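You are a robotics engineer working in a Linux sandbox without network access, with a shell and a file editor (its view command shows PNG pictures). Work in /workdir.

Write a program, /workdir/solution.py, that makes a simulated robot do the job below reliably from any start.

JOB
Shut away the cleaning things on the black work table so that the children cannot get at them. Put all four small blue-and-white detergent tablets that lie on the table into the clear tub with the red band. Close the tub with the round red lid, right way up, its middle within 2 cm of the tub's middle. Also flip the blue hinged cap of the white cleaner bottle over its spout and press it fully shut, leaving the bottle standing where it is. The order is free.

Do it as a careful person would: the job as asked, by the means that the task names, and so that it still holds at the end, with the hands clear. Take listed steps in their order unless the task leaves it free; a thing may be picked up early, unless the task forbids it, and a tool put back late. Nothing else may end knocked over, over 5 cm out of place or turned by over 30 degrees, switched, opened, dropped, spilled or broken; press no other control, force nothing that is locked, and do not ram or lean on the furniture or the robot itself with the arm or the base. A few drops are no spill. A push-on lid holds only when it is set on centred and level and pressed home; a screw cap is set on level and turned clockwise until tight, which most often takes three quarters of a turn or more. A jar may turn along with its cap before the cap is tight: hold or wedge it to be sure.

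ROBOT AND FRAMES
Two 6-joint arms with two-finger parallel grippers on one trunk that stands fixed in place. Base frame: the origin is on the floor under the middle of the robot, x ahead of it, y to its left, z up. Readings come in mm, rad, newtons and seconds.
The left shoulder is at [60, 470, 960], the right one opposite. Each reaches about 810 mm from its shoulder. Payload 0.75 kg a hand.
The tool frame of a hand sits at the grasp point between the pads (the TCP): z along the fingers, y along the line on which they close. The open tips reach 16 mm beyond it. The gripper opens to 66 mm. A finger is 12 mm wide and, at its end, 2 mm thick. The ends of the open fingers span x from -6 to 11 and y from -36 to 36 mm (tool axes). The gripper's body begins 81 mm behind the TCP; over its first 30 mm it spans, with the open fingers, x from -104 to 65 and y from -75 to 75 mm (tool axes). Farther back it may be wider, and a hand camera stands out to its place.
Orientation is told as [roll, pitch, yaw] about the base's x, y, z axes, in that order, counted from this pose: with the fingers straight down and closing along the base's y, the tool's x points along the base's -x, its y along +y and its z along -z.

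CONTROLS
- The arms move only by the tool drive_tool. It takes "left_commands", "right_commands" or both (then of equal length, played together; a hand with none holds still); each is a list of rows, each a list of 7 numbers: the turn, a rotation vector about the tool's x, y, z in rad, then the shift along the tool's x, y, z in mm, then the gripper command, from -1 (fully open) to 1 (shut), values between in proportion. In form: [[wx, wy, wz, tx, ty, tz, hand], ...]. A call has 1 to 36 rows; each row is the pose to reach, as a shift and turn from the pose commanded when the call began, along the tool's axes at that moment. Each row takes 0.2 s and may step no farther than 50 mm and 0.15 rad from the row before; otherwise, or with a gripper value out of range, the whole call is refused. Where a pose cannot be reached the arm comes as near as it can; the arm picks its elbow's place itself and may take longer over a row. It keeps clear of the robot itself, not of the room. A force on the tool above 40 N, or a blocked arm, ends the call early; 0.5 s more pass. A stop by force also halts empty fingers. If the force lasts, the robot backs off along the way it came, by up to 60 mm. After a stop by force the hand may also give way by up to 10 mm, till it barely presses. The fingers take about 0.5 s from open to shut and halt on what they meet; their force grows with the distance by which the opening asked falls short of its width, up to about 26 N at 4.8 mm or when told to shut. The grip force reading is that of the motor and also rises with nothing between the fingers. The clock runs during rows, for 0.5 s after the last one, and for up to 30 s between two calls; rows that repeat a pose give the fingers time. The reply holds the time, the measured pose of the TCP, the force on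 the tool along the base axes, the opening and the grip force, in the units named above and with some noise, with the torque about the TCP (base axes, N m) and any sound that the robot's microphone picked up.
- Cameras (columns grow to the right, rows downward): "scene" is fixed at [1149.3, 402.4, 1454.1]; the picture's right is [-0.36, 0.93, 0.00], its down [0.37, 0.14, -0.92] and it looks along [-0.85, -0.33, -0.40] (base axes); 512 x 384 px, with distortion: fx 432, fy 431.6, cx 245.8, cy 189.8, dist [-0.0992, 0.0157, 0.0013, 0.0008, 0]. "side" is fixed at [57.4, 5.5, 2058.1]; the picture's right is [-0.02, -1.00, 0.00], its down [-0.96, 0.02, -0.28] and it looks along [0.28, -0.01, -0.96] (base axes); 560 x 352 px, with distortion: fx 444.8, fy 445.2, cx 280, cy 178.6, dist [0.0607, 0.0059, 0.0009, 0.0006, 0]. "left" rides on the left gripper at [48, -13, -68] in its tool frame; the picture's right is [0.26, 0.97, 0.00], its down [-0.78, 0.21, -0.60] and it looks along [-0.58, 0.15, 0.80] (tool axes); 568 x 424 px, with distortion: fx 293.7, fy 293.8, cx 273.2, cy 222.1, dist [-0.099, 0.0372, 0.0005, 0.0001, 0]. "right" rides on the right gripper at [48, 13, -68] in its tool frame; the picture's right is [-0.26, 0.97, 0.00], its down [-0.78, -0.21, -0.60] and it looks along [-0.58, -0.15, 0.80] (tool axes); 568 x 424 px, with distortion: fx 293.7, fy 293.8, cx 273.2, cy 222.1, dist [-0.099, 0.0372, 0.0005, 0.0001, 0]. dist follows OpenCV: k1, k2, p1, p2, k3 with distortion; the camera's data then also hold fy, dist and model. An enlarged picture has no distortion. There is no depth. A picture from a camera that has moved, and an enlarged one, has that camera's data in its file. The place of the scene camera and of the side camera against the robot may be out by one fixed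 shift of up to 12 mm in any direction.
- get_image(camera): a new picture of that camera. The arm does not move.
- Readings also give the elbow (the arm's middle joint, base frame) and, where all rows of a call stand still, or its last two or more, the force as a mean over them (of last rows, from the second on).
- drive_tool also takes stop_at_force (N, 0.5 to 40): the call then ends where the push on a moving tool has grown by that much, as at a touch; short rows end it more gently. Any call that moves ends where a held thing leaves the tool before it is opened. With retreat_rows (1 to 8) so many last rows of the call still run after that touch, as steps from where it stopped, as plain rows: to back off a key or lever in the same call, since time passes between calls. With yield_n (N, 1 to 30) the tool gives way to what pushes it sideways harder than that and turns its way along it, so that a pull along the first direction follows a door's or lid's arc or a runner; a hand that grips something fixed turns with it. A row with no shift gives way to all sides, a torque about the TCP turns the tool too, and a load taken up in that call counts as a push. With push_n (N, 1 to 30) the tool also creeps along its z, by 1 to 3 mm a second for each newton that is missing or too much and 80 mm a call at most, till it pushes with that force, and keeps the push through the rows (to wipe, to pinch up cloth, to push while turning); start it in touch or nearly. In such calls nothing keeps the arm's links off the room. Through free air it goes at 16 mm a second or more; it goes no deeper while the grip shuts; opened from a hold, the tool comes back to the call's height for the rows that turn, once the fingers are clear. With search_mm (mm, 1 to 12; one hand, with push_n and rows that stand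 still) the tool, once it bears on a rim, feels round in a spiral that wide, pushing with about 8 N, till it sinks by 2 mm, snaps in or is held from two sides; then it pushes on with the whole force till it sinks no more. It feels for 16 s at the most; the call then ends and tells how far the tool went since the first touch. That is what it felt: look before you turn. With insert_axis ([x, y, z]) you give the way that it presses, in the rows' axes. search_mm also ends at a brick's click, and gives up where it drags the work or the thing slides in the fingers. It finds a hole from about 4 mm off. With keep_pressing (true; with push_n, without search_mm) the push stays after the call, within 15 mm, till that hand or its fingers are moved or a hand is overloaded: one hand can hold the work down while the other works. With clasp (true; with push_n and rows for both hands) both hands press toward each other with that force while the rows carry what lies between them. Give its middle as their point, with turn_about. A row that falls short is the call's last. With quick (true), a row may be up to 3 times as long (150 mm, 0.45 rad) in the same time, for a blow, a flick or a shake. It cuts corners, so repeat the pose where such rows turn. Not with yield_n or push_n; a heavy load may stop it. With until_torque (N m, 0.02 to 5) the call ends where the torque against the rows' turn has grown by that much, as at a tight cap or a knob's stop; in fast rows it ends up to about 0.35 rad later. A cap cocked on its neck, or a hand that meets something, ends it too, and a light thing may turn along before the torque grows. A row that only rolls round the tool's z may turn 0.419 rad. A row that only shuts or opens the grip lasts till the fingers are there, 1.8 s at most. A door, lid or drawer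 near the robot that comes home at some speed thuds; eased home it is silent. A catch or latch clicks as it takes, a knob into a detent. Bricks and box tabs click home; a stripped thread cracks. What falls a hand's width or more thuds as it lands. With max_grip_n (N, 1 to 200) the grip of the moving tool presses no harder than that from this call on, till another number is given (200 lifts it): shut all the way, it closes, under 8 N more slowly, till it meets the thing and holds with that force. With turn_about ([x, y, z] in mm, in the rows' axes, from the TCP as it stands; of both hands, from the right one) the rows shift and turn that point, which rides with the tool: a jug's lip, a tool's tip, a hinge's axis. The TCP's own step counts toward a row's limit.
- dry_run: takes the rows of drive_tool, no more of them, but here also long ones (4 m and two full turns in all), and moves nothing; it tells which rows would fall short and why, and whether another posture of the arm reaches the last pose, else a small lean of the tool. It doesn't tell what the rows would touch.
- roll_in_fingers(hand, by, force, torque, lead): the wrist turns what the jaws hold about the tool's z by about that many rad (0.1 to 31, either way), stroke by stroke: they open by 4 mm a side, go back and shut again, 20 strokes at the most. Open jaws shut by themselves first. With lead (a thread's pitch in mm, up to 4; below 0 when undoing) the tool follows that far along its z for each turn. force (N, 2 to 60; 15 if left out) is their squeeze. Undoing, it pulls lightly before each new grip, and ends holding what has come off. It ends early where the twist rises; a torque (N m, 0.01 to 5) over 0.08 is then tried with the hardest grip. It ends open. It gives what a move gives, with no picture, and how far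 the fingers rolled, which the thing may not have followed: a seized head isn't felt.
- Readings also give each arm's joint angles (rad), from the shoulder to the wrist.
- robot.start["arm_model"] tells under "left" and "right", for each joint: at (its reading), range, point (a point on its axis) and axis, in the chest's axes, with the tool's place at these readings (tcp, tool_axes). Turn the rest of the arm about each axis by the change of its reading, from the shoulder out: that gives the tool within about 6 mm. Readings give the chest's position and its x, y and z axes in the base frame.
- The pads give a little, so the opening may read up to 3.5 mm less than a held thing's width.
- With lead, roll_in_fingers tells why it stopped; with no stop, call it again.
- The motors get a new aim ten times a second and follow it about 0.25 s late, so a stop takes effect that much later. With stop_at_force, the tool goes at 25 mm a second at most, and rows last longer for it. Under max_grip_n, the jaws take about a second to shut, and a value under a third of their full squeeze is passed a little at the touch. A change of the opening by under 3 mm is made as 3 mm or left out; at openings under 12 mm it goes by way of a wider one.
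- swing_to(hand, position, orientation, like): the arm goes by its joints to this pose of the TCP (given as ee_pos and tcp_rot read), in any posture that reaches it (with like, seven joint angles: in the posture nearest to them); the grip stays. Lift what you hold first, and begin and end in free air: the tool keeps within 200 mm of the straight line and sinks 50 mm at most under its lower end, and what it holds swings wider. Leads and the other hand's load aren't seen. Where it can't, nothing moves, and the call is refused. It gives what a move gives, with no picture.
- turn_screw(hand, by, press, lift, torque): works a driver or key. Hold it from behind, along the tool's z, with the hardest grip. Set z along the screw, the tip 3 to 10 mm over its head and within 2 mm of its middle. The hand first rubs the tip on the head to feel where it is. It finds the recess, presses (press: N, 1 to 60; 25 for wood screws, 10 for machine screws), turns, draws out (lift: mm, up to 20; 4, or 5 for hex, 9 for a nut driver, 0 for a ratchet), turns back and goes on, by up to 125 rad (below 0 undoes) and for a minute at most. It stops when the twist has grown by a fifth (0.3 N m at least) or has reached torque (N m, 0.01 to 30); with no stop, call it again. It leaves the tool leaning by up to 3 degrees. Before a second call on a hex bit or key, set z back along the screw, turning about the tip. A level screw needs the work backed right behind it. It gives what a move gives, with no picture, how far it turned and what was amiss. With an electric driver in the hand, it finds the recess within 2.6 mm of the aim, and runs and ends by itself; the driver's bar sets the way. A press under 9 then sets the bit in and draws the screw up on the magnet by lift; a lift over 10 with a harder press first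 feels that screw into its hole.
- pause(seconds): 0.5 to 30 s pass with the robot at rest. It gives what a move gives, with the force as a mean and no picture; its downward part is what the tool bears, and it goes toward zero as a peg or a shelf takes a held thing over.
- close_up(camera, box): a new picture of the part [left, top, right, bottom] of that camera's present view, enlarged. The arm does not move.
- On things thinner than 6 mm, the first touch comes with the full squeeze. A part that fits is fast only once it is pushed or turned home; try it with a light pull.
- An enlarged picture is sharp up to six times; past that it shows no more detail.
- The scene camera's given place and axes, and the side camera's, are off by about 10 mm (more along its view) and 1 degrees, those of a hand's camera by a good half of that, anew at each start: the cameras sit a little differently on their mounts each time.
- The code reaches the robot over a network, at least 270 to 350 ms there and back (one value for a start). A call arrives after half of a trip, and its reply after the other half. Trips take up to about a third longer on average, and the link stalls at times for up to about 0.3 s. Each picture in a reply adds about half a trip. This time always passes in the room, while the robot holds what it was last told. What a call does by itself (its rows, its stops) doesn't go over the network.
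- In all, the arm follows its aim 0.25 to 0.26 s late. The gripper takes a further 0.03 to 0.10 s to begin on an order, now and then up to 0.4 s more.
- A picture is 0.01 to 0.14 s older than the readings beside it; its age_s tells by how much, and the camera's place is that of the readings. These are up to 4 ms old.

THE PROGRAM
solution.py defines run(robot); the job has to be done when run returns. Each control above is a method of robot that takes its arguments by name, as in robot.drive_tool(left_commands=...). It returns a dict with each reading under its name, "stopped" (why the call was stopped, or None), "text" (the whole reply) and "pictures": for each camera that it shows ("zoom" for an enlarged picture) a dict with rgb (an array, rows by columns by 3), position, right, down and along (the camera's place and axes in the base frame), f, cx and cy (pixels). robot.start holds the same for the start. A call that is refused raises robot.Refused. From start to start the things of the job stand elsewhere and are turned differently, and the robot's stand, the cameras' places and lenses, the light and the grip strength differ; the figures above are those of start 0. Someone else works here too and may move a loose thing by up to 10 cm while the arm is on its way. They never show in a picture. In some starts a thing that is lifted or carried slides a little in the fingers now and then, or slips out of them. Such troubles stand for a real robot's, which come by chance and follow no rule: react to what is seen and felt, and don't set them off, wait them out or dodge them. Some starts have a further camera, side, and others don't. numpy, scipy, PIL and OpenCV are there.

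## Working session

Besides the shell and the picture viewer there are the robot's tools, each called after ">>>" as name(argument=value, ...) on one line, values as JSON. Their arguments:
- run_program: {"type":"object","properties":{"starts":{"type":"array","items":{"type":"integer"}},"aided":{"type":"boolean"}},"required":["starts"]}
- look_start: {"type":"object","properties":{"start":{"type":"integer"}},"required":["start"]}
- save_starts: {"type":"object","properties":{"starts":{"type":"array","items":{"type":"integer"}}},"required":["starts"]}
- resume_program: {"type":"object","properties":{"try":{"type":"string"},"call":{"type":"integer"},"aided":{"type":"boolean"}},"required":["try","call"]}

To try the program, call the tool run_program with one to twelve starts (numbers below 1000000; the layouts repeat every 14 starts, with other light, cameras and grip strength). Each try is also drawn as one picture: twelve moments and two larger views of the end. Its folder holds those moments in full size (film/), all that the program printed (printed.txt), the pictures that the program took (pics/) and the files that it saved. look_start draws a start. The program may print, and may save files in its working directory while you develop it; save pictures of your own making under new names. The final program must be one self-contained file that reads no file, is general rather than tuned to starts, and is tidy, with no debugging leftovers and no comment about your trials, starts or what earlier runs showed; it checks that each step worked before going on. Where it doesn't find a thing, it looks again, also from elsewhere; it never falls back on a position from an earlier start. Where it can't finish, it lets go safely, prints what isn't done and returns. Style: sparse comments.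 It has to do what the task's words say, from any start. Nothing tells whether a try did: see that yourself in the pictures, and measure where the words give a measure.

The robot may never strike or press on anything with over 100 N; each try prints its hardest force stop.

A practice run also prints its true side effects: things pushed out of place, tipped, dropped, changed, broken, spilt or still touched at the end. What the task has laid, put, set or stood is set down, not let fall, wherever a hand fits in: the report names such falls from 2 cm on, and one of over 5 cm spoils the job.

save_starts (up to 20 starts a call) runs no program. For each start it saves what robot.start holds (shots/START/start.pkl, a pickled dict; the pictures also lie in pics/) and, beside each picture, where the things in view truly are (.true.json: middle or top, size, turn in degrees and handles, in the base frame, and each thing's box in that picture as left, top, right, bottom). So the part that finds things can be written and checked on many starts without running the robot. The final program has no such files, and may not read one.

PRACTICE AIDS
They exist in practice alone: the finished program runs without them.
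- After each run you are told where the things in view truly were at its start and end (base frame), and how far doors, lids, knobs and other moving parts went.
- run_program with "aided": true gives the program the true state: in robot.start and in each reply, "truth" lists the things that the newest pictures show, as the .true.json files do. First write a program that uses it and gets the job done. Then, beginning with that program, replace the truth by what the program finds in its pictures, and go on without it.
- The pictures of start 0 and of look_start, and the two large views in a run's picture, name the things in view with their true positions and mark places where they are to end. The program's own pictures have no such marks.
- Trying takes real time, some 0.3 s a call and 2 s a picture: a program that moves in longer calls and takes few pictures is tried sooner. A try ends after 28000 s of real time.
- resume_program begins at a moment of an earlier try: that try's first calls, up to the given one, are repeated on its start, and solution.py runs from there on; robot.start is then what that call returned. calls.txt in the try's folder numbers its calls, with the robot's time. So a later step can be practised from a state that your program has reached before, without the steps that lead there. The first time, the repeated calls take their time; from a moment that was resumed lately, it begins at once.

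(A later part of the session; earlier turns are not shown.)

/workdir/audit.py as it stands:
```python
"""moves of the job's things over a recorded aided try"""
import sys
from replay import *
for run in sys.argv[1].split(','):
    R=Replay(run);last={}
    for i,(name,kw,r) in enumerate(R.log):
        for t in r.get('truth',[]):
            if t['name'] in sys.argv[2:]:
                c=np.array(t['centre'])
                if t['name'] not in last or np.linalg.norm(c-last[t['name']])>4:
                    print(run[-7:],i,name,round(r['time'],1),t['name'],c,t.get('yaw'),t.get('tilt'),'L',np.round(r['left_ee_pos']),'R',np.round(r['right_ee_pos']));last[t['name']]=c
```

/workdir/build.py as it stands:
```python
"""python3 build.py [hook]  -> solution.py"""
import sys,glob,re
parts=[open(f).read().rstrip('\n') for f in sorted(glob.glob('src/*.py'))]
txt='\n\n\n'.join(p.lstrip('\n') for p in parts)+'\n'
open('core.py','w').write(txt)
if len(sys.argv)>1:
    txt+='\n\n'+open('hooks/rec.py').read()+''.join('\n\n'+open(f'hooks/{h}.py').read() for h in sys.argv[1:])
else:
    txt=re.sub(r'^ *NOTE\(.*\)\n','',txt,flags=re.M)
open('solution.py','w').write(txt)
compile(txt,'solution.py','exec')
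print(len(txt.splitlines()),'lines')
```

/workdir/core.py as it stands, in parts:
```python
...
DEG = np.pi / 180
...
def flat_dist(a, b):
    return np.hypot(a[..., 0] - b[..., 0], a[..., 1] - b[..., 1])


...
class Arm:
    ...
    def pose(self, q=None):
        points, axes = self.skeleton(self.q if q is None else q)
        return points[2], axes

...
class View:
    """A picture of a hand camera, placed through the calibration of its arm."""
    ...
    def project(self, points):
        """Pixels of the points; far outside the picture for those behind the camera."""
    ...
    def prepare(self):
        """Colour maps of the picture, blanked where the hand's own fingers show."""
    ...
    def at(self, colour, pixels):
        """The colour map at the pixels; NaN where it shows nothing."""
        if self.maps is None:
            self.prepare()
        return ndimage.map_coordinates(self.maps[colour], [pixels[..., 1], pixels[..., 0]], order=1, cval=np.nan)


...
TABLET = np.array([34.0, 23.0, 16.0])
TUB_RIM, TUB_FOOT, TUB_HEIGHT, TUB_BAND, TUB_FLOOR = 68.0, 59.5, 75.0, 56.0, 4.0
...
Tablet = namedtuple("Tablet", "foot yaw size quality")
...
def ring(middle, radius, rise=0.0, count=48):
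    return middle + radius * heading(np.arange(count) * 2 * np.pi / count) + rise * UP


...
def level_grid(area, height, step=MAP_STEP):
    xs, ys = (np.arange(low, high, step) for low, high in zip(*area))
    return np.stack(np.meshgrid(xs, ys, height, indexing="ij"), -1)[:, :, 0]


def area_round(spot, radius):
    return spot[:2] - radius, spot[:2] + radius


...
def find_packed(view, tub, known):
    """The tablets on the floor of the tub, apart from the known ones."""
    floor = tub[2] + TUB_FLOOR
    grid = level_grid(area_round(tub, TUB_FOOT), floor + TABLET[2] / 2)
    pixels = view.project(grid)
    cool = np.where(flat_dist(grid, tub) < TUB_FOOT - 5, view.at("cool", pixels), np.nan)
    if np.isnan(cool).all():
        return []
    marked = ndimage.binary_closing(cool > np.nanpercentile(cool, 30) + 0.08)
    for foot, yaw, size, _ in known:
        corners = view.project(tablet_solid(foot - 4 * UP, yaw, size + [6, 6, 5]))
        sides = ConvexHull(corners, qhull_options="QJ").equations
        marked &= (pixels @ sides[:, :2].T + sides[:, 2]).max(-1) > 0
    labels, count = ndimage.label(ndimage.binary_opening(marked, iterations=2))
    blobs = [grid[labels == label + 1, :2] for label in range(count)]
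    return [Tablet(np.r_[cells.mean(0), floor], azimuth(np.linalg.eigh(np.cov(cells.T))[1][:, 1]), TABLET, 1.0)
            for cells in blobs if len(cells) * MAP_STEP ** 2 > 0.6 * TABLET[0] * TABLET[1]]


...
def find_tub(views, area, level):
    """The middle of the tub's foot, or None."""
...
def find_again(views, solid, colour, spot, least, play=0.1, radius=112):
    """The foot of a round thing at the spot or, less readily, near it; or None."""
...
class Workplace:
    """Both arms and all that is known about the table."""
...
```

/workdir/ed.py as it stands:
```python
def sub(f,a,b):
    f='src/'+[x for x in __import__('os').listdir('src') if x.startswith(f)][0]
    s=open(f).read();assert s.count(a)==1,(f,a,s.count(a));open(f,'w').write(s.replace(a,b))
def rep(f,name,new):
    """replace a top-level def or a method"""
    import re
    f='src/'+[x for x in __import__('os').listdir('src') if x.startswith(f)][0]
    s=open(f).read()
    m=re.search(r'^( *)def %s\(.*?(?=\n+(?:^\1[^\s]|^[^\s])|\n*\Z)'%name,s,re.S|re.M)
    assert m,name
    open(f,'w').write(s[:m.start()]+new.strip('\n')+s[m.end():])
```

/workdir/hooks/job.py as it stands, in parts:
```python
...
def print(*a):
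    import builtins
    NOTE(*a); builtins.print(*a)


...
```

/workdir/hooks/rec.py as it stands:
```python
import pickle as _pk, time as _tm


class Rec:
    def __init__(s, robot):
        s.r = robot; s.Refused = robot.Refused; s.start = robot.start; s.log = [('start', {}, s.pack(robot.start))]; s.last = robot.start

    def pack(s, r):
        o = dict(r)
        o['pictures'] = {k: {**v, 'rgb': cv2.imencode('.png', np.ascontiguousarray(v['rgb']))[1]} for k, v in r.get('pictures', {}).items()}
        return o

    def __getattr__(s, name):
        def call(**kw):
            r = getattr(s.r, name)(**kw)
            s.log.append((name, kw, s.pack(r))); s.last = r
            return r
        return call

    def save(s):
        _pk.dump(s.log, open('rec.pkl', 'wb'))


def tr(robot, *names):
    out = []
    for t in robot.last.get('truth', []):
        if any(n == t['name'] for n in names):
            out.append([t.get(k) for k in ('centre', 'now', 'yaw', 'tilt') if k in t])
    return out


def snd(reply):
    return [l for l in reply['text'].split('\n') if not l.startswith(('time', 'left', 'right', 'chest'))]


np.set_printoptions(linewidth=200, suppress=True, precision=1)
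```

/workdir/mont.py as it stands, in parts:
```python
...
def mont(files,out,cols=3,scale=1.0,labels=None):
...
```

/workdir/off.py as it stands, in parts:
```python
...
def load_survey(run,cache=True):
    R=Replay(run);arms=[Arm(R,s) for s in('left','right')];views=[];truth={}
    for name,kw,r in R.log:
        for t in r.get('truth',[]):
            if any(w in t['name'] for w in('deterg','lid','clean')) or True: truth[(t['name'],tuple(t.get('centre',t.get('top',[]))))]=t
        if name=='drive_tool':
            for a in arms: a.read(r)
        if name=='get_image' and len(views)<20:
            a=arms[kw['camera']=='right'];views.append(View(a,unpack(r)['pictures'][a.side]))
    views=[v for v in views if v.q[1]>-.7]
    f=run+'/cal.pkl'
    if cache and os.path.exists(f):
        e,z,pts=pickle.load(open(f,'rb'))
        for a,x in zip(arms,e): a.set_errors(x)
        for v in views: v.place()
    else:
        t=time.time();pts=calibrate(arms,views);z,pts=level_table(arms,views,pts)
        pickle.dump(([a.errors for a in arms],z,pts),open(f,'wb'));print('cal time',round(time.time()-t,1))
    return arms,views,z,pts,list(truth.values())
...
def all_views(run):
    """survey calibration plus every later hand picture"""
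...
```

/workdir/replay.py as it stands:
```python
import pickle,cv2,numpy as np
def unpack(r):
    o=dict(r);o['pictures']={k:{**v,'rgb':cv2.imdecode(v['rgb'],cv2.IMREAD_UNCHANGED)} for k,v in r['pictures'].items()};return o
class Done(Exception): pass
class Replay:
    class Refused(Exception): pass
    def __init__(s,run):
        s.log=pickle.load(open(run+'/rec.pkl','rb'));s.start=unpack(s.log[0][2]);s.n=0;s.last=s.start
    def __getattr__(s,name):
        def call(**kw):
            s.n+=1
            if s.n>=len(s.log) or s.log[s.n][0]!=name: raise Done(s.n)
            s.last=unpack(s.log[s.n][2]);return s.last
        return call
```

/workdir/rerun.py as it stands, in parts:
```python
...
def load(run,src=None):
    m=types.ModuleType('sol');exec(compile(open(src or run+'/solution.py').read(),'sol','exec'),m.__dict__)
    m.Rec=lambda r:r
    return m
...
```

>>> run_program(starts=[42,44,45,46,47,49], aided=true)

```text
start 42: the program ran to its end; ended at 1215 s after 534 calls; force stops 0; side effects: wash tab was dropped, not set down; detergent tablet was let fall 12 cm into its place; picture: runs/025_start42/film.png
truly, at the start (base frame, mm): detergent tablet middle [339.0, -39.0, 936.0], turned -159.0 degrees; detergent tub middle [519.0, 75.0, 966.0], turned -99.0 degrees; detergent tablet middle [323.0, 107.0, 936.0], turned -94.0 degrees; detergent tablet middle [603.0, 237.0, 936.0], turned -112.0 degrees; detergent tablet middle [380.0, -87.0, 936.0], turned 4.0 degrees; red tub lid middle [407.0, 359.0, 937.0], turned 120.0 degrees; cream cleaner flip lid middle [530.0, -70.0, 1142.0], turned to 150.0 degrees (shut 0.0, open 150.0); brass pestle middle [575.0, 635.0, 998.0], turned -90.0 degrees; sour cherry middle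 [593.0, 401.0, 942.0], turned -90.0 degrees; sour cherry middle [593.0, 378.0, 942.0], turned -90.0 degrees; saucer middle [605.0, 390.0, 937.0], turned -90.0 degrees; sour cherry middle [616.0, 401.0, 942.0], turned -90.0 degrees; side plate middle [620.0, -455.0, 937.0], turned -90.0 degrees; sour cherry middle [616.0, 378.0, 942.0], turned -90.0 degrees; brass mortar middle [640.0, 540.0, 964.0], turned -90.0 degrees; pomegranate half middle [650.0, -294.0, 947.0], turned -90.0 degrees
truly, at the end (base frame, mm): detergent tablet middle [531.0, 51.0, 956.0], turned 30.0 degrees; detergent tub middle [519.0, 75.0, 966.0], turned -99.0 degrees; detergent tablet middle [530.0, 47.0, 940.0], turned 119.0 degrees; detergent tablet middle [550.0, 81.0, 940.0], turned 119.0 degrees; detergent tablet middle [513.0, 91.0, 940.0], turned 168.0 degrees; red tub lid middle [516.0, 73.0, 1012.0], turned 120.0 degrees; cream cleaner flip lid middle [490.0, -70.0, 1138.0], turned to -0.0 degrees (shut 0.0, open 150.0); brass pestle middle [575.0, 635.0, 998.0], turned -90.0 degrees; sour cherry middle [593.0, 401.0, 942.0], turned -90.0 degrees; sour cherry middle [593.0, 378.0, 942.0], turned -90.0 degrees; saucer middle [605.0, 390.0, 937.0], turned -90.0 degrees; sour cherry middle [616.0, 401.0, 942.0], turned -90.0 degrees; sour cherry middle [616.0, 378.0, 942.0], turned -90.0 degrees; side plate middle [620.0, -455.0, 937.0], turned -90.0 degrees; brass mortar middle [640.0, 540.0, 964.0], turned -90.0 degrees; pomegranate half middle [650.0, -294.0, 947.0], turned -90.0 degrees
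truly, parts that move: cream cleaner flip lid turns from 0 (shut) to 150 (open) degrees: 150 at the start, -0 to 150 on the way, -0 at the end; cherry stoner plunger slides from 0 (shut) to 22 (open) mm: -0 at the start, -0 to -0 on the way, -0 at the end; press lever turns from 0 (shut) to 62 (open) degrees: 0 at the start, 0 to 0 on the way, 0 at the end
Setback: the tablet slipped out.
Setback: the tablet slipped out.
Setback: a tablet was not found.
Setback: a tablet was not found.
Setback: a tablet was not found.
Setback: a tablet was not found.
Setback: the lid is not where it was.
Not done: not all tablets are in the tub.

start 44: the program ran to its end; ended at 1094 s after 478 calls; force stops 0; side effects: wash tab was dropped, not set down; detergent tablet was let fall 13 cm into its place; picture: runs/025_start44/film.png
truly, at the start (base frame, mm): detergent tablet middle [259.0, 123.0, 936.0], turned 147.0 degrees; detergent tub middle [498.0, 149.0, 966.0], turned -14.0 degrees; detergent tablet middle [288.0, 178.0, 936.0], turned 70.0 degrees; detergent tablet middle [493.0, 335.0, 936.0], turned -114.0 degrees; detergent tablet middle [270.0, -29.0, 936.0], turned -123.0 degrees; red tub lid middle [311.0, 328.0, 937.0], turned -96.0 degrees; cream cleaner flip lid middle [480.0, -20.0, 1142.0], turned to 150.0 degrees (shut 0.0, open 150.0); sour cherry middle [543.0, 451.0, 942.0], turned -90.0 degrees; sour cherry middle [543.0, 428.0, 942.0], turned -90.0 degrees; saucer middle [555.0, 440.0, 937.0], turned -90.0 degrees; sour cherry middle [566.0, 451.0, 942.0], turned -90.0 degrees; sour cherry middle [566.0, 428.0, 942.0], turned -90.0 degrees; side plate middle [570.0, -405.0, 937.0], turned -90.0 degrees; brass pestle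 middle [525.0, 685.0, 998.0], turned -90.0 degrees; brass mortar middle [590.0, 590.0, 964.0], turned -90.0 degrees; cherry stoner plunger middle [680.0, 430.0, 1071.0], slid to -0.0 (shut 0.0, open 22.0)
truly, at the end (base frame, mm): detergent tablet middle [521.0, 156.0, 940.0], turned 4.0 degrees; detergent tub middle [498.0, 149.0, 966.0], turned -14.0 degrees; detergent tablet middle [480.0, 145.0, 940.0], turned 169.0 degrees; detergent tablet middle [529.0, 155.0, 956.0], turned 163.0 degrees; detergent tablet middle [477.0, 124.0, 949.0], turned -101.0 degrees; red tub lid middle [496.0, 146.0, 1012.0], turned -96.0 degrees; cream cleaner flip lid middle [440.0, -20.0, 1138.0], turned to -0.0 degrees (shut 0.0, open 150.0); sour cherry middle [543.0, 451.0, 942.0], turned -90.0 degrees; sour cherry middle [543.0, 428.0, 942.0], turned -90.0 degrees; saucer middle [555.0, 440.0, 937.0], turned -90.0 degrees; sour cherry middle [566.0, 451.0, 942.0], turned -90.0 degrees; sour cherry middle [566.0, 428.0, 942.0], turned -90.0 degrees; brass pestle middle [525.0, 685.0, 998.0], turned -90.0 degrees; side plate middle [570.0, -405.0, 937.0], turned -90.0 degrees; brass mortar middle [590.0, 590.0, 964.0], turned -90.0 degrees; cherry stoner plunger middle [680.0, 430.0, 1071.0], slid to -0.0 (shut 0.0, open 22.0)
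truly, parts that move: cream cleaner flip lid turns from 0 (shut) to 150 (open) degrees: 150 at the start, -0 to 150 on the way, -0 at the end; cherry stoner plunger slides from 0 (shut) to 22 (open) mm: -0 at the start, -0 to -0 on the way, -0 at the end; press lever turns from 0 (shut) to 62 (open) degrees: 0 at the start, 0 to 0 on the way, 0 at the end
Setback: the tablet slipped out.
Setback: the tablet slipped out.
Setback: a tablet was not found.
Setback: a tablet was not found.
Setback: a tablet was not found.
Setback: a tablet was not found.
Not done: not all tablets are in the tub.

start 45: the program ran to its end; ended at 798 s after 339 calls; force stops 0; side effects: wash tab was dropped, not set down; detergent tablet was let fall 9 cm into its place; picture: runs/025_start45/film.png
truly, at the start (base frame, mm): detergent tablet middle [402.0, 17.0, 936.0], turned 44.0 degrees; detergent tub middle [589.0, 80.0, 966.0], turned 82.0 degrees; detergent tablet middle [475.0, 67.0, 936.0], turned -12.0 degrees; detergent tablet middle [651.0, 242.0, 936.0], turned 143.0 degrees; detergent tablet middle [358.0, -114.0, 936.0], turned 174.0 degrees; red tub lid middle [437.0, 313.0, 937.0], turned -156.0 degrees; cream cleaner flip lid middle [580.0, -70.0, 1142.0], turned to 150.0 degrees (shut 0.0, open 150.0); brass pestle middle [625.0, 635.0, 998.0], turned -90.0 degrees; sour cherry middle [643.0, 401.0, 942.0], turned -90.0 degrees; sour cherry middle [643.0, 378.0, 942.0], turned -90.0 degrees; saucer middle [655.0, 390.0, 937.0], turned -90.0 degrees; sour cherry middle [666.0, 401.0, 942.0], turned -90.0 degrees; sour cherry middle [666.0, 378.0, 942.0], turned -90.0 degrees; side plate middle [670.0, -455.0, 937.0], turned -90.0 degrees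; brass mortar middle [690.0, 540.0, 964.0], turned -90.0 degrees
truly, at the end (base frame, mm): detergent tablet middle [570.0, 57.0, 943.0], turned -38.0 degrees; detergent tub middle [588.0, 80.0, 966.0], turned 82.0 degrees; detergent tablet middle [618.0, 70.0, 940.0], turned -16.0 degrees; detergent tablet middle [610.0, 72.0, 959.0], turned -97.0 degrees; detergent tablet middle [627.0, 61.0, 959.0], turned -113.0 degrees; red tub lid middle [586.0, 78.0, 1012.0], turned -158.0 degrees; cream cleaner flip lid middle [540.0, -70.0, 1138.0], turned to 0.0 degrees (shut 0.0, open 150.0); brass pestle middle [625.0, 635.0, 998.0], turned -90.0 degrees; sour cherry middle [643.0, 401.0, 942.0], turned -90.0 degrees; sour cherry middle [643.0, 378.0, 942.0], turned -90.0 degrees; saucer middle [655.0, 390.0, 937.0], turned -90.0 degrees; sour cherry middle [666.0, 401.0, 942.0], turned -90.0 degrees; sour cherry middle [666.0, 378.0, 942.0], turned -90.0 degrees; side plate middle [670.0, -455.0, 937.0], turned -90.0 degrees; brass mortar middle [690.0, 540.0, 964.0], turned -90.0 degrees
truly, parts that move: cream cleaner flip lid turns from 0 (shut) to 150 (open) degrees: 150 at the start, 0 to 150 on the way, 0 at the end; cherry stoner plunger slides from 0 (shut) to 22 (open) mm: -0 at the start, -0 to -0 on the way, -0 at the end; press lever turns from 0 (shut) to 62 (open) degrees: 0 at the start, 0 to 0 on the way, 0 at the end
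Setback: the tablet slipped out.
Setback: the tablet slipped out.
Setback: a tablet was not found.
Done.

start 46: the program ran to its end; ended at 776 s after 331 calls; force stops 0; side effects: wash tab was dropped, not set down; detergent tablet was let fall 9 cm into its place; picture: runs/025_start46/film.png
truly, at the start (base frame, mm): detergent tablet middle [368.0, -15.0, 936.0], turned -119.0 degrees; detergent tub middle [487.0, 122.0, 966.0], turned -87.0 degrees; detergent tablet middle [285.0, 162.0, 936.0], turned -95.0 degrees; detergent tablet middle [505.0, 256.0, 936.0], turned -49.0 degrees; detergent tablet middle [245.0, -111.0, 936.0], turned -107.0 degrees; red tub lid middle [372.0, 353.0, 937.0], turned 8.0 degrees; cream cleaner flip lid middle [480.0, -70.0, 1142.0], turned to 150.0 degrees (shut 0.0, open 150.0); brass pestle middle [525.0, 635.0, 998.0], turned -90.0 degrees; sour cherry middle [543.0, 401.0, 942.0], turned -90.0 degrees; sour cherry middle [543.0, 378.0, 942.0], turned -90.0 degrees; saucer middle [555.0, 390.0, 937.0], turned -90.0 degrees; side plate middle [570.0, -455.0, 937.0], turned -90.0 degrees; sour cherry middle [566.0, 401.0, 942.0], turned -90.0 degrees; sour cherry middle [566.0, 378.0, 942.0], turned -90.0 degrees; brass mortar middle [590.0, 540.0, 964.0], turned -90.0 degrees; cherry stoner plunger middle [680.0, 380.0, 1071.0], slid to -0.0 (shut 0.0, open 22.0)
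truly, at the end (base frame, mm): detergent tablet middle [522.0, 136.0, 940.0], turned -69.0 degrees; detergent tub middle [484.0, 129.0, 966.0], turned -87.0 degrees; detergent tablet middle [496.0, 110.0, 940.0], turned -147.0 degrees; detergent tablet middle [491.0, 161.0, 947.0], turned 47.0 degrees; detergent tablet middle [476.0, 134.0, 940.0], turned -48.0 degrees; red tub lid middle [482.0, 128.0, 1011.0], turned 11.0 degrees; cream cleaner flip lid middle [440.0, -70.0, 1138.0], turned to 0.0 degrees (shut 0.0, open 150.0); brass pestle middle [525.0, 635.0, 998.0], turned -90.0 degrees; sour cherry middle [543.0, 401.0, 942.0], turned -90.0 degrees; sour cherry middle [543.0, 378.0, 942.0], turned -90.0 degrees; saucer middle [555.0, 390.0, 937.0], turned -90.0 degrees; sour cherry middle [566.0, 401.0, 942.0], turned -90.0 degrees; side plate middle [570.0, -455.0, 937.0], turned -90.0 degrees; sour cherry middle [566.0, 378.0, 942.0], turned -90.0 degrees; brass mortar middle [590.0, 540.0, 964.0], turned -90.0 degrees; cherry stoner plunger middle [680.0, 380.0, 1071.0], slid to -0.0 (shut 0.0, open 22.0)
truly, parts that move: cream cleaner flip lid turns from 0 (shut) to 150 (open) degrees: 150 at the start, 0 to 150 on the way, 0 at the end; cherry stoner plunger slides from 0 (shut) to 22 (open) mm: -0 at the start, -0 to -0 on the way, -0 at the end; press lever turns from 0 (shut) to 62 (open) degrees: 0 at the start, 0 to 0 on the way, 0 at the end
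Setback: the tablet slipped out.
Setback: the tablet slipped out.
Setback: a tablet was not found.
Done.

start 47: the program ran to its end; ended at 1000 s after 429 calls; force stops 0; side effects: wash tab was dropped, not set down; detergent tablet was let fall 13 cm into its place; picture: runs/025_start47/film.png
truly, at the start (base frame, mm): detergent tablet middle [243.0, 68.0, 936.0], turned 107.0 degrees; detergent tub middle [502.0, 65.0, 966.0], turned -178.0 degrees; detergent tablet middle [238.0, 127.0, 936.0], turned -47.0 degrees; detergent tablet middle [495.0, 192.0, 936.0], turned -6.0 degrees; detergent tablet middle [333.0, -75.0, 936.0], turned 159.0 degrees; red tub lid middle [330.0, 259.0, 937.0], turned -179.0 degrees; cream cleaner flip lid middle [480.0, -70.0, 1142.0], turned to 150.0 degrees (shut 0.0, open 150.0); brass pestle middle [525.0, 635.0, 998.0], turned -90.0 degrees; sour cherry middle [543.0, 401.0, 942.0], turned -90.0 degrees; sour cherry middle [543.0, 378.0, 942.0], turned -90.0 degrees; saucer middle [555.0, 390.0, 937.0], turned -90.0 degrees; sour cherry middle [566.0, 401.0, 942.0], turned -90.0 degrees; side plate middle [570.0, -455.0, 937.0], turned -90.0 degrees; sour cherry middle [566.0, 378.0, 942.0], turned -90.0 degrees; brass mortar middle [590.0, 540.0, 964.0], turned -90.0 degrees; cherry stoner plunger middle [680.0, 380.0, 1071.0], slid to -0.0 (shut 0.0, open 22.0)
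truly, at the end (base frame, mm): detergent tablet middle [514.0, 36.0, 940.0], turned -61.0 degrees; detergent tub middle [502.0, 65.0, 966.0], turned -178.0 degrees; detergent tablet middle [537.0, 70.0, 940.0], turned -32.0 degrees; detergent tablet middle [477.0, 93.0, 940.0], turned 113.0 degrees; detergent tablet middle [515.0, 42.0, 956.0], turned 118.0 degrees; red tub lid middle [500.0, 64.0, 1012.0], turned -178.0 degrees; cream cleaner flip lid middle [440.0, -70.0, 1138.0], turned to 0.0 degrees (shut 0.0, open 150.0); brass pestle middle [525.0, 635.0, 998.0], turned -90.0 degrees; sour cherry middle [543.0, 401.0, 942.0], turned -90.0 degrees; sour cherry middle [543.0, 378.0, 942.0], turned -90.0 degrees; saucer middle [555.0, 390.0, 937.0], turned -90.0 degrees; sour cherry middle [566.0, 401.0, 942.0], turned -90.0 degrees; side plate middle [570.0, -455.0, 937.0], turned -90.0 degrees; sour cherry middle [566.0, 378.0, 942.0], turned -90.0 degrees; brass mortar middle [590.0, 540.0, 964.0], turned -90.0 degrees; cherry stoner plunger middle [680.0, 380.0, 1071.0], slid to -0.0 (shut 0.0, open 22.0)
truly, parts that move: cream cleaner flip lid turns from 0 (shut) to 150 (open) degrees: 150 at the start, 0 to 150 on the way, 0 at the end; cherry stoner plunger slides from 0 (shut) to 22 (open) mm: -0 at the start, -0 to -0 on the way, -0 at the end; press lever turns from 0 (shut) to 62 (open) degrees: 0 at the start, 0 to 0 on the way, 0 at the end
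Setback: the tablet slipped out.
Setback: the tablet slipped out.
Setback: a tablet was not found.
Setback: a tablet was not found.
Setback: a tablet was not found.
Done.

start 49: the program ran to its end; ended at 1109 s after 479 calls; force stops 0; side effects: wash tab was dropped, not set down; detergent tablet was let fall 12 cm into its place; picture: runs/025_start49/film.png
truly, at the start (base frame, mm): detergent tablet middle [399.0, 51.0, 936.0], turned 152.0 degrees; detergent tub middle [524.0, 172.0, 966.0], turned 23.0 degrees; detergent tablet middle [400.0, 110.0, 936.0], turned 145.0 degrees; detergent tablet middle [548.0, 363.0, 936.0], turned -124.0 degrees; detergent tablet middle [453.0, -63.0, 936.0], turned 96.0 degrees; red tub lid middle [386.0, 420.0, 937.0], turned 131.0 degrees; cream cleaner flip lid middle [530.0, 30.0, 1142.0], turned to 150.0 degrees (shut 0.0, open 150.0); sour cherry middle [593.0, 478.0, 942.0], turned -90.0 degrees; sour cherry middle [593.0, 501.0, 942.0], turned -90.0 degrees; saucer middle [605.0, 490.0, 937.0], turned -90.0 degrees; sour cherry middle [616.0, 478.0, 942.0], turned -90.0 degrees; sour cherry middle [616.0, 501.0, 942.0], turned -90.0 degrees; side plate middle [620.0, -355.0, 937.0], turned -90.0 degrees; brass pestle middle [575.0, 735.0, 998.0], turned -90.0 degrees; brass mortar middle [640.0, 640.0, 964.0], turned -90.0 degrees; cherry stoner plunger middle [730.0, 480.0, 1071.0], slid to -0.0 (shut 0.0, open 22.0)
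truly, at the end (base frame, mm): detergent tablet middle [505.0, 154.0, 940.0], turned 102.0 degrees; detergent tub middle [524.0, 171.0, 966.0], turned 24.0 degrees; detergent tablet middle [541.0, 197.0, 940.0], turned -91.0 degrees; detergent tablet middle [537.0, 153.0, 940.0], turned 58.0 degrees; detergent tablet middle [538.0, 147.0, 956.0], turned 24.0 degrees; red tub lid middle [520.0, 168.0, 1012.0], turned 132.0 degrees; cream cleaner flip lid middle [490.0, 30.0, 1138.0], turned to -0.0 degrees (shut 0.0, open 150.0); sour cherry middle [593.0, 478.0, 942.0], turned -90.0 degrees; sour cherry middle [593.0, 501.0, 942.0], turned -90.0 degrees; saucer middle [605.0, 490.0, 937.0], turned -90.0 degrees; sour cherry middle [616.0, 478.0, 942.0], turned -90.0 degrees; sour cherry middle [616.0, 501.0, 942.0], turned -90.0 degrees; side plate middle [620.0, -355.0, 937.0], turned -90.0 degrees; brass pestle middle [575.0, 735.0, 998.0], turned -90.0 degrees; brass mortar middle [640.0, 640.0, 964.0], turned -90.0 degrees; cherry stoner plunger middle [730.0, 480.0, 1071.0], slid to -0.0 (shut 0.0, open 22.0)
truly, parts that move: cream cleaner flip lid turns from 0 (shut) to 150 (open) degrees: 150 at the start, -0 to 150 on the way, -0 at the end; cherry stoner plunger slides from 0 (shut) to 22 (open) mm: -0 at the start, -0 to -0 on the way, -0 at the end; press lever turns from 0 (shut) to 62 (open) degrees: 0 at the start, 0 to 0 on the way, 0 at the end
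Setback: the tablet slipped out.
Setback: the tablet slipped out.
Setback: a tablet was not found.
Setback: a tablet was not found.
Setback: a tablet was not found.
Setback: a tablet was not found.
Not done: not all tablets are in the tub.
```

```bash
cd /workdir; for k in 42 44 45 46 47 49; do echo "== $k"; grep -E 'INJECT|picked|packed|Setback|check lid' runs/025_start$k/notes.txt | cut -c1-120; done
```

```text
== 42
  97 picked left [322.  106.3 929.7] 17 22.4
 104 packed 5 [ 11.2 -28.8   5.5] [ 11.7 -29.1   4. ] 1
 112 picked left [338.3 -40.6 929.7] 26 33.4
 114 INJECT drop tablet [ 425.1   45.  1068.6]
 115 Setback: the tablet slipped out.
 169 picked left [600.7 236.1 929.7] 32 33.4
 176 packed 11 [28.7  7.8 10.8] [32.1  5.1  4. ] 1
 184 picked left [378.  -87.9 929.7] 31 22.4
 187 INJECT drop tablet [ 486.2   99.7 1071.5]
 188 Setback: the tablet slipped out.
 242 picked left [424.7  34.  929.7] 37 33.4
 250 packed 4 [ 11.9 -22.4  24.3] [-6.9 16.8  4. ] 1
 251 Setback: a tablet was not found.
 300 Setback: a tablet was not found.
 348 Setback: a tablet was not found.
 396 Setback: a tablet was not found.
 443 check lid [-1.   0.4 -0.5] 0.93 0.7
 446 check lid [0. 0. 0.] 0.0 0.3
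 447 Setback: the lid is not where it was.
 494 check lid [-0.7  0.2 -0.6] 0.93 0.68
 497 check lid [-0.6  0.2 -0. ] 0.92 0.43
 506 check lid [-14.3  -1.1  -0.4] 0.62 0.7
== 44
  95 picked left [291.3 177.9 927.3] 17 22.4
 102 packed 3 [-19.7  -4.7   6.3] [-16.9  -5.4   4. ] 1
 110 picked left [496.  333.1 927.3] 17 22.4
 112 INJECT drop tablet [ 513.8  246.6 1039.9]
 113 Setback: the tablet slipped out.
 167 picked left [261.9 122.6 927.3] 17 22.4
 174 packed 5 [23.7  7.1  9.5] [23.7  7.1  4. ] 0
 182 picked left [273.4 -29.  927.3] 18 22.4
 184 INJECT drop tablet [ 468.   144.3 1072.4]
 185 Setback: the tablet slipped out.
 239 picked left [512.5 252.6 927.3] 27 22.4
 246 packed 4 [28.   6.3 24.2] [28.   6.3 20. ] 0
 247 Setback: a tablet was not found.
 296 Setback: a tablet was not found.
 344 Setback: a tablet was not found.
 392 Setback: a tablet was not found.
 439 check lid [-0.7 -0.3 -0.8] 0.9 0.68
 442 check lid [-1.  -0.4 -0.4] 0.89 0.58
 450 check lid [-13.    6.6  -0.5] 0.74 0.63
== 45
  92 picked left [475.1  75.3 930.1] 18 22.4
  99 packed 11 [ 28.9 -11.   11.4] [ 28.9 -11.    4. ] 0
 108 picked left [648.2 253.1 930.1] 20 22.4
 110 INJECT drop tablet [ 575.5  189.7 1058.5]
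 111 Setback: the tablet slipped out.
 165 picked left [622.8 209.5 930.1] 23 15.4
 173 packed 10 [24.6 -6.1 29.7] [24.6 -6.1 20. ] 0
 182 picked left [403.7  23.2 930.1] 25 22.4
 184 INJECT drop tablet [ 560.4   90.4 1040.9]
 185 Setback: the tablet slipped out.
 240 picked left [ 361.9 -107.6  930.1] 29 33.3
 248 packed 21 [ 29.9 -12.3  40.2] [ 29.9 -12.3  36. ] 0
 249 Setback: a tablet was not found.
 300 check lid [-0.1  0.9  0.2] 1.0 0.72
 303 check lid [0.1 0.9 0.9] 1.0 0.48
 312 check lid [-8.2  4.6 -0.8] 0.8 0.68
== 46
  86 picked left [291.3 160.9 929.5] 17 22.4
  93 packed 4 [ 12.3 -16.    5.9] [ 11.6 -18.2   4. ] 1
 101 picked left [511.1 252.7 929.5] 17 22.4
 103 INJECT drop tablet [ 503.   218.4 1045.4]
 104 Setback: the tablet slipped out.
 158 picked left [ 248.9 -110.2  929.5] 21 22.4
 165 packed 6 [-6.9 11.8 10.1] [-6.  10.9  4. ] 1
 174 picked left [504.2 229.7 929.5] 25 22.4
 176 INJECT drop tablet [ 496.6  158.4 1042.9]
 177 Setback: the tablet slipped out.
 233 picked left [373.2 -17.1 929.5] 28 33.3
 240 packed 7 [38.4  5.9 14.5] [37.8  6.9  4. ] 1
 241 Setback: a tablet was not found.
 293 check lid [-0.6  0.8 -0.8] 1.0 0.62
 296 check lid [0. 0. 0.] 0.0 0.15
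 304 check lid [2.1 0.2 1. ] 0.8 0.73
== 47
  87 picked left [244.2  69.2 929.1] 17 22.3
  94 packed 5 [ 12.8 -29.4   9.9] [ 12.8 -29.4   4. ] 0
 103 picked left [239.9 127.6 929.1] 17 22.3
 105 INJECT drop tablet [ 405.5   87.7 1059.7]
 106 Setback: the tablet slipped out.
 160 picked left [333.2 -74.3 929.1] 19 22.3
 168 packed 4 [ 12.4 -21.   24.7] [ 12.4 -21.   20. ] 0
 176 picked left [497.5 189.9 929.1] 25 33.3
 178 INJECT drop tablet [ 478.    92.6 1074.1]
 179 Setback: the tablet slipped out.
 234 picked left [395.   88.5 929.1] 28 33.3
 242 packed 23 [33.9  7.4 22.6] [-23.2  26.9   4. ] 1
 243 Setback: a tablet was not found.
 292 Setback: a tablet was not found.
 340 Setback: a tablet was not found.
 391 check lid [-0.2 -0.2 -1.1] 1.0 0.65
 394 check lid [-0.6 -0.4 -0.6] 0.88 0.57
 402 check lid [-20.8   9.9  -1. ] 0.82 0.63
== 49
  93 picked left [556.6 358.4 933.1] 17 22.3
 102 packed 4 [ 11.2 -17.7   8.3] [ 11.2 -17.7   4. ] 0
 110 picked left [402.8 107.9 933.1] 26 22.3
 112 INJECT drop tablet [ 433.9  142.9 1071.8]
 113 Setback: the tablet slipped out.
 167 picked left [425.1 140.1 933.1] 18 22.3
 174 packed 9 [17.  25.1 13.4] [18.9 28.   4. ] 1
 183 picked left [402.3  49.  933.1] 20 22.3
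 186 INJECT drop tablet [ 490.7  155.6 1081.6]
 187 Setback: the tablet slipped out.
 241 picked left [451.4 -65.7 933.1] 46 34.1
 248 packed 7 [ 12.5 -21.4  28.9] [-21.2 -18.4   4. ] 1
 249 Setback: a tablet was not found.
 298 Setback: a tablet was not found.
 346 Setback: a tablet was not found.
 394 Setback: a tablet was not found.
 441 check lid [ 0.2  0.4 -0.3] 1.0 0.67
 444 check lid [0.7 0.4 0.2] 1.0 0.58
 452 check lid [-26.4  -1.4  -0.1] 0.65 0.67
```

```bash
cd /workdir; cat mont.py; cat > t.py <<'EOF'
from off import *
core.NOTE=lambda *a:None
ims=[]
for run,idx in (('runs/025_start42',(175,249,445)),('runs/025_start44',(173,245,441)),('runs/025_start49',(101,247,443))):
    R=Replay(run)
    for i in idx:
        j=min((k for k,l in enumerate(R.log) if l[0]=='get_image'),key=lambda k:abs(k-i))
        im=list(unpack(R.log[j][2])['pictures'].values())[0]['rgb'].copy()
        cv2.putText(im,'%s %d'%(run[-2:],j),(5,20),0,.7,(255,255,0),2);ims.append(im)
cv2.imwrite('v/a.png',np.vstack([np.hstack(ims[k:k+3]) for k in (0,3,6)])[...,::-1])
EOF
python3 t.py
```

```text
import sys,cv2,numpy as np
def mont(files,out,cols=3,scale=1.0,labels=None):
    ims=[cv2.imread(f) if isinstance(f,str) else f for f in files]
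    ims=[cv2.resize(i,None,fx=scale,fy=scale,interpolation=cv2.INTER_AREA if scale<1 else cv2.INTER_CUBIC) for i in ims]
    h=max(i.shape[0] for i in ims);w=max(i.shape[1] for i in ims)
    rows=(len(ims)+cols-1)//cols
    M=np.zeros((rows*h,cols*w,3),np.uint8)
    for k,i in enumerate(ims):
        M[k//cols*h:k//cols*h+i.shape[0],k%cols*w:k%cols*w+i.shape[1]]=i
        lab=labels[k] if labels else (files[k].split('/')[-1][:-4] if isinstance(files[k],str) else str(k))
        cv2.putText(M,lab,(k%cols*w+4,k//cols*h+16),0,0.5,(0,0,0),3)
        cv2.putText(M,lab,(k%cols*w+4,k//cols*h+16),0,0.5,(0,255,255),1)
    cv2.imwrite(out,M)
if __name__=='__main__':
    mont(sys.argv[4:],sys.argv[1],int(sys.argv[2]),float(sys.argv[3]))
```

View /workdir/v/a.png

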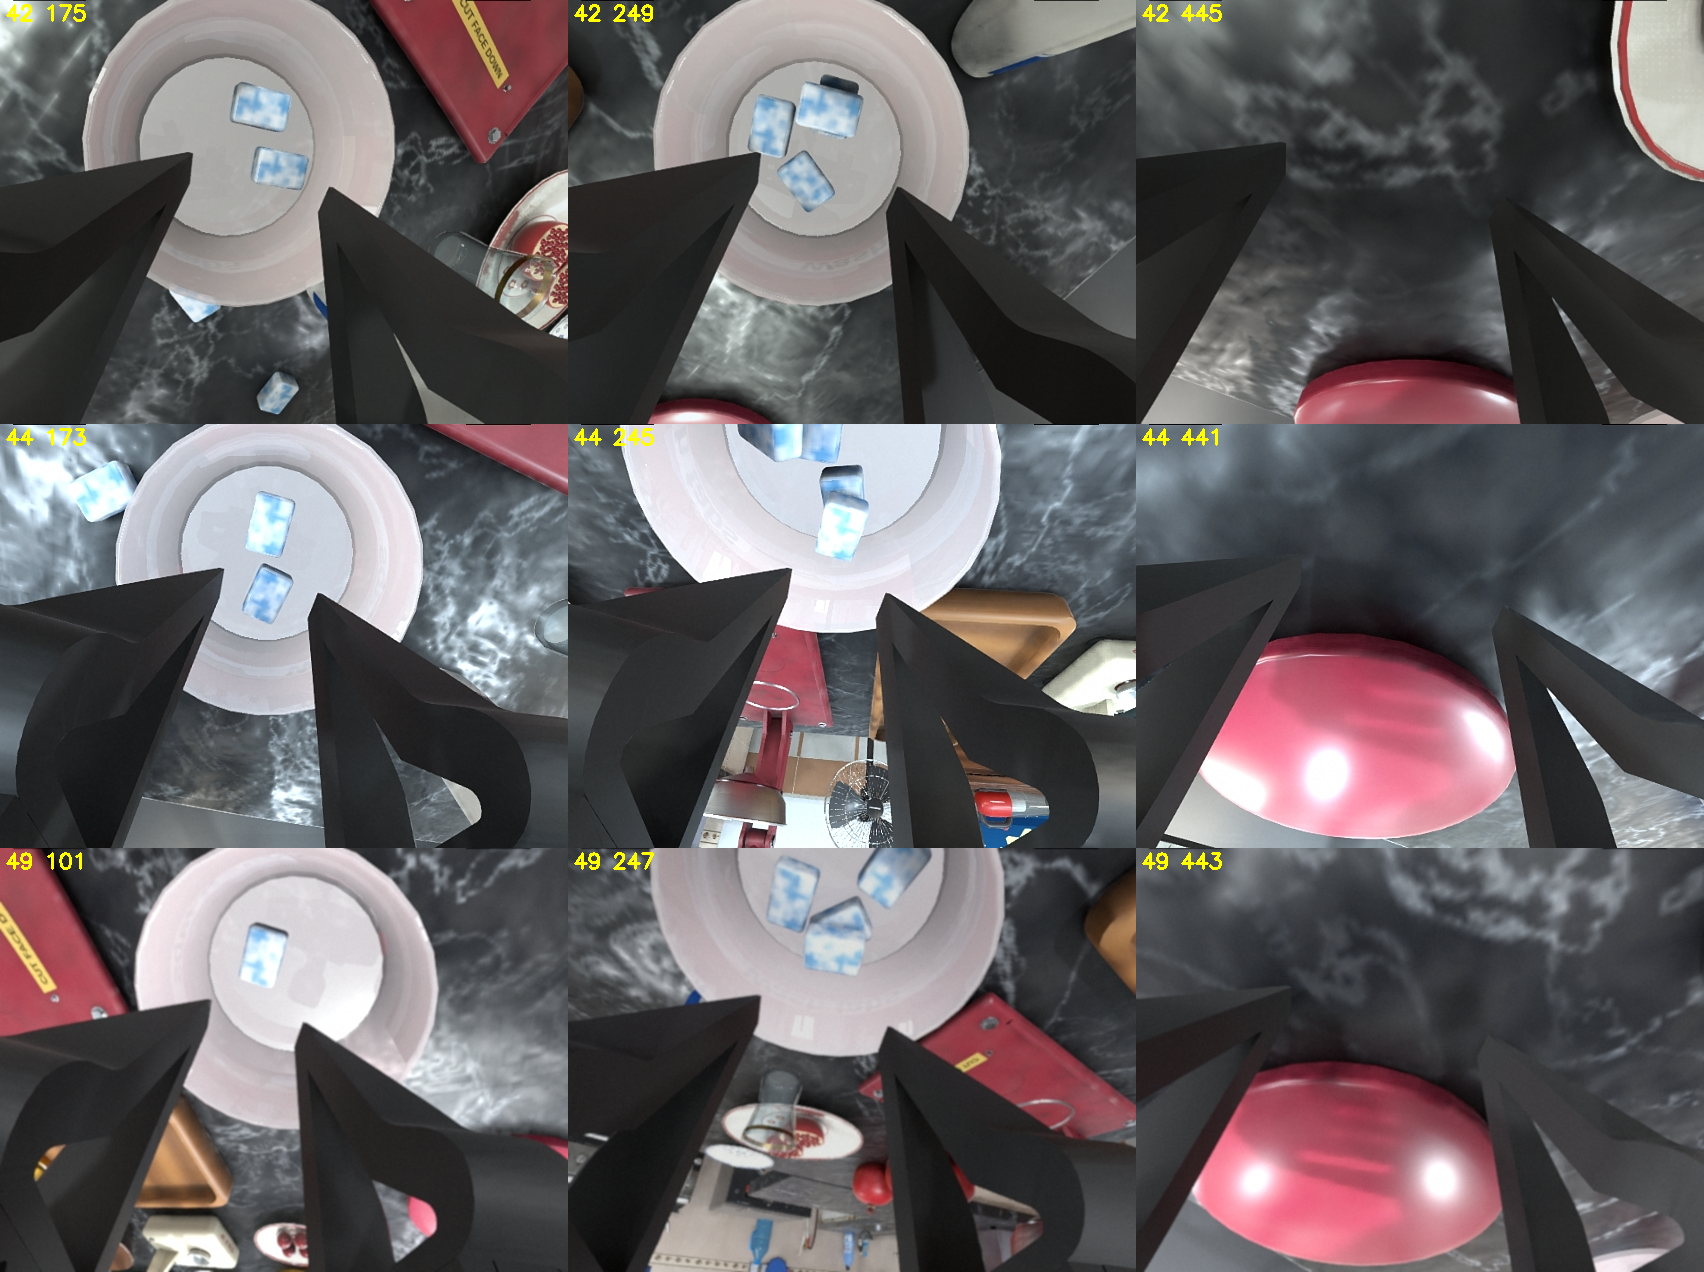

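```bash
cd /workdir; python3 audit.py runs/025_start42 'red tub lid' | cut -c1-150 | head -5; python3 audit.py runs/025_start46 'detergent tub' | cut -c1-150;  cat > tubset.py <<'EOF'
"""collect pictures of the tub's inside with the true tablets in it"""
from off import *
import glob
core.NOTE=lambda *a:None
out=[]
for run in sorted(glob.glob('runs/02[235]*')):
    arms,views,z,pts,truth=all_views(run)
    R=Replay(run)
    tub0=next(t for t in truth if t['name']=='detergent tub')
    guess=find_tub(views[:20],Workplace.AREA,z)
    for v in views[20:]:
        tr=R.log[v.n][2].get('truth',[]);tub=[t for t in tr if t['name']=='detergent tub']
        if not tub or v.opening<25 or v.opening>50: continue
        prev=R.log[v.n-1][2]
        if prev[v.arm.side+'_finger_force']>5: continue
        if flat_dist(v.arm.pose(v.q)[0],guess)>70: continue
        foot=find_again([v],tub_solid,'white',guess,0.55)
        if foot is None: continue
        c=np.array(tub[0]['centre'])-[0,0,37.5]
        tabs=[(np.array(t['centre'])-c+foot,t['yaw'],t['tilt']) for t in tr if t['name']=='detergent tablet' and flat_dist(np.array(t['centre']),c)<60]
        v.prepare();grid=level_grid(area_round(foot,TUB_FOOT),z+12)
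        v2=View.__new__(View);v2.__dict__={k:x for k,x in v.__dict__.items() if k not in('arm','truth')};v2.maps={'cool':v.maps['cool']}
        out.append((run,v.n,v2,foot,tabs))
    print(run,len(out),flush=True)
pickle.dump(out,open('tubset.pkl','wb'))
EOF
python3 tubset.py | tail -1
```

```text
start42 0 start 0.0 red tub lid [407. 359. 937.] 120.0 0 L [ 301.  471. 1158.] R [ 301. -470. 1158.]
start42 443 drive_tool 996.2 red tub lid [370. 273. 937.] 120.0 0 L [492. 412. 993.] R [ 301. -472. 1160.]
start42 444 drive_tool 998.1 red tub lid [367. 268. 937.] 120.0 0 L [493. 412. 953.] R [ 301. -472. 1160.]
start42 497 drive_tool 1115.6 red tub lid [317. 283. 937.] 119.0 0 L [ 400.  260. 1020.] R [ 300. -470. 1160.]
start42 509 drive_tool 1145.2 red tub lid [ 347.  284. 1044.] 119.0 5 L [ 261.  250. 1056.] R [ 299. -469. 1161.]
start46 0 start 0.0 detergent tub [487. 122. 966.] -87.0 0 L [ 300.  470. 1158.] R [ 300. -470. 1158.]
start46 237 drive_tool 555.8 detergent tub [485. 128. 966.] -87.0 0 L [517. 137. 962.] R [ 299. -470. 1160.]
cal time 4.3Traceback (most recent call last):
  File "/workdir/tubset.py", line 15, in <module>
    if prev[v.arm.side+'_finger_force']>5: continue
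       ~~~~^^^^^^^^^^^^^^^^^^^^^^^^^^^^
KeyError: 'left_finger_force'
```

```bash
cd /workdir; sed -i "s/prev=R.log\[v.n-1\]\[2\]/prev=[l[2] for l in R.log[:v.n] if 'left_finger_force' in l[2]][-1]/" tubset.py; timeout 570 python3 tubset.py | tail -1
```

```text
runs/025_start49 95
```

```bash
cd /workdir; cat > t.py <<'EOF'
from off import *
from mont import mont
D=pickle.load(open('tubset.pkl','rb'))
ims=[];labs=[]
for run,n,v,tub,tabs in D[::2]:
    grid=level_grid(area_round(tub,TUB_FOOT),tub[2]+12,1.0);px=v.project(grid)
    rgb=cv2.remap(v.rgb,np.float32(px[...,0]),np.float32(px[...,1]),1)[...,::-1]
    cool=np.where(flat_dist(grid,tub)<TUB_FOOT-3,v.at('cool',px),np.nan)
    c=np.nan_to_num(cool-np.nanpercentile(cool,25))
    m=np.dstack([np.uint8(np.clip(c*800,0,255))]*3);m[c>0.05,2]=0
    ims.append(np.hstack([rgb,m]));labs.append('%s/%d'%(run[-2:],len(tabs)))
mont(ims,'v/a.png',7,1.0,labs)
EOF
python3 t.py
```

```text
(no output)
```

View /workdir/v/a.png

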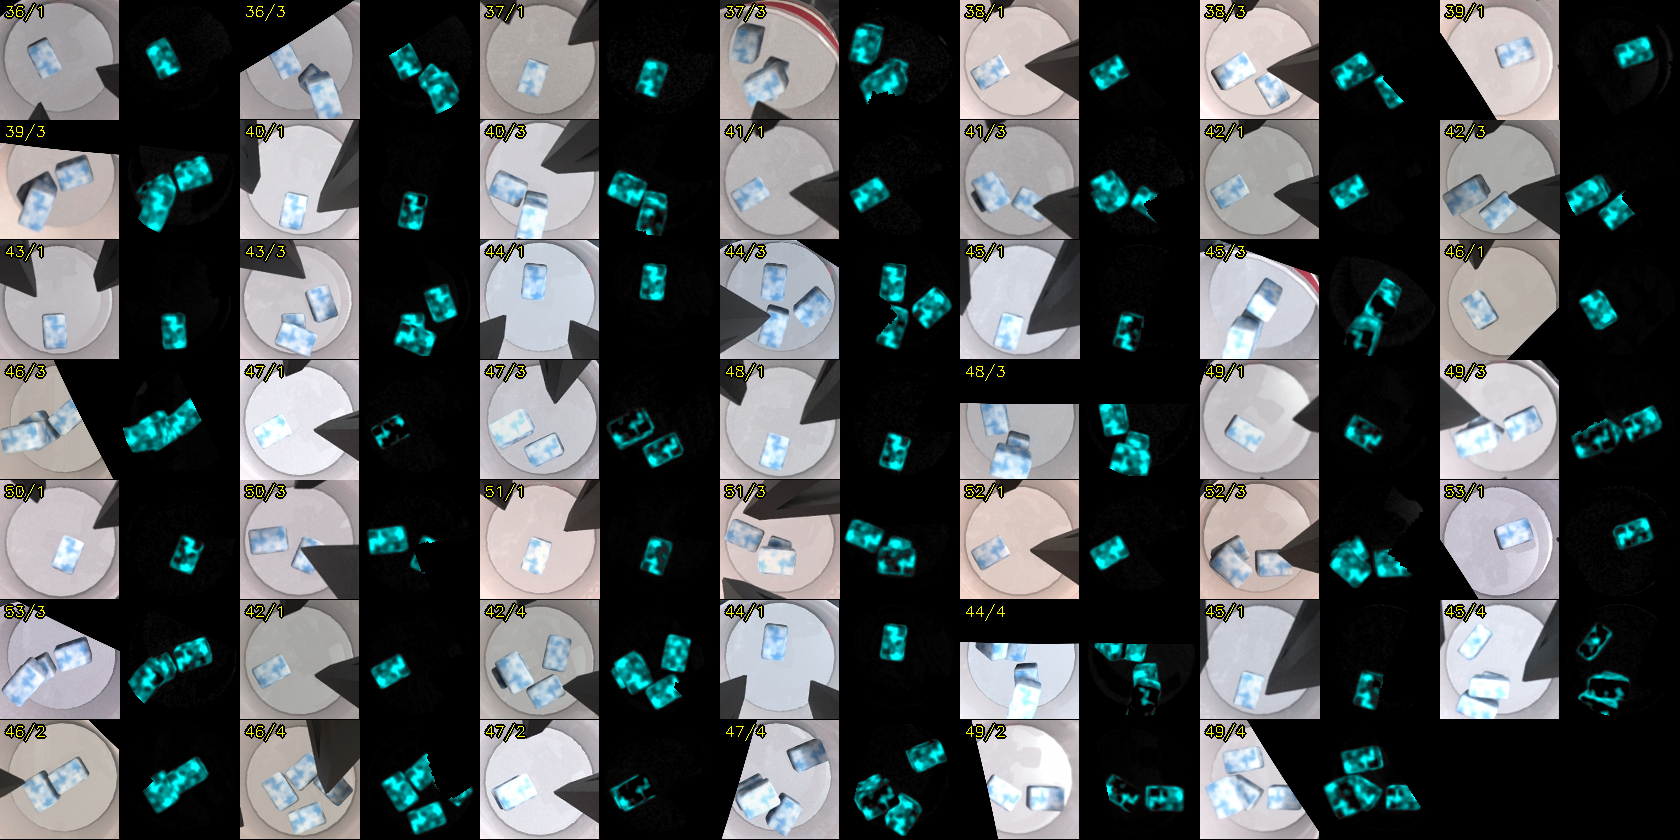

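```bash
cd /workdir; cat > t2.py <<'EOF'
from ed import *
sub('c_','''    marked = ndimage.binary_closing(cool > np.nanpercentile(cool, 30) + 0.08)
''','''    marked = np.pad(cool > np.nanpercentile(cool, 25) + 0.04, 5)
    marked = ndimage.binary_fill_holes(ndimage.binary_closing(marked, iterations=4))[5:-5, 5:-5]
''')
sub('c_','> 0.6 * TABLET[0] * TABLET[1]]','> 0.45 * TABLET[0] * TABLET[1]]')
EOF
python3 t2.py; python3 build.py >/dev/null; cat > t.py <<'EOF'
from off import *
D=pickle.load(open('tubset.pkl','rb'))
rng=np.random.default_rng(0);fp=0;res=[]
for run,n,v,tub,tabs in D:
    T=[Tablet(c-[0,0,8]+np.r_[rng.normal(0,2,2),0],y*DEG+rng.normal(0,.15),TABLET,1) for c,y,t in tabs]
    f=find_packed(v,tub,T)
    if f: fp+=1;print('false',run,n,[x.foot-tub for x in f],[(c-tub,t) for c,y,t in tabs])
    for k,(c,y,t) in enumerate(tabs):
        if c[2]-tub[2]<18 and all(flat_dist(c,o[0])>20 for j,o in enumerate(tabs) if j!=k):
            f=find_packed(v,tub,T[:k]+T[k+1:])
            d=min([flat_dist(x.foot,c) for x in f],default=99)
            seen=np.isfinite(v.at('cool',v.project(ring(c,12)))).mean()
            res.append((d,seen,len(f)))
res=np.array(res);ok=res[:,1]>.9
print(fp,len(D),len(res),'well seen',ok.sum(),'missed',(res[ok,0]>50).sum(),'multi',(res[:,2]>1).sum(),np.percentile(res[res[:,0]<50,0],[50,90,100]))
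EOF
python3 t.py
```

```text
0 95 101 well seen 77 missed 0 multi 0 [1.77 5.12 9.84]
```

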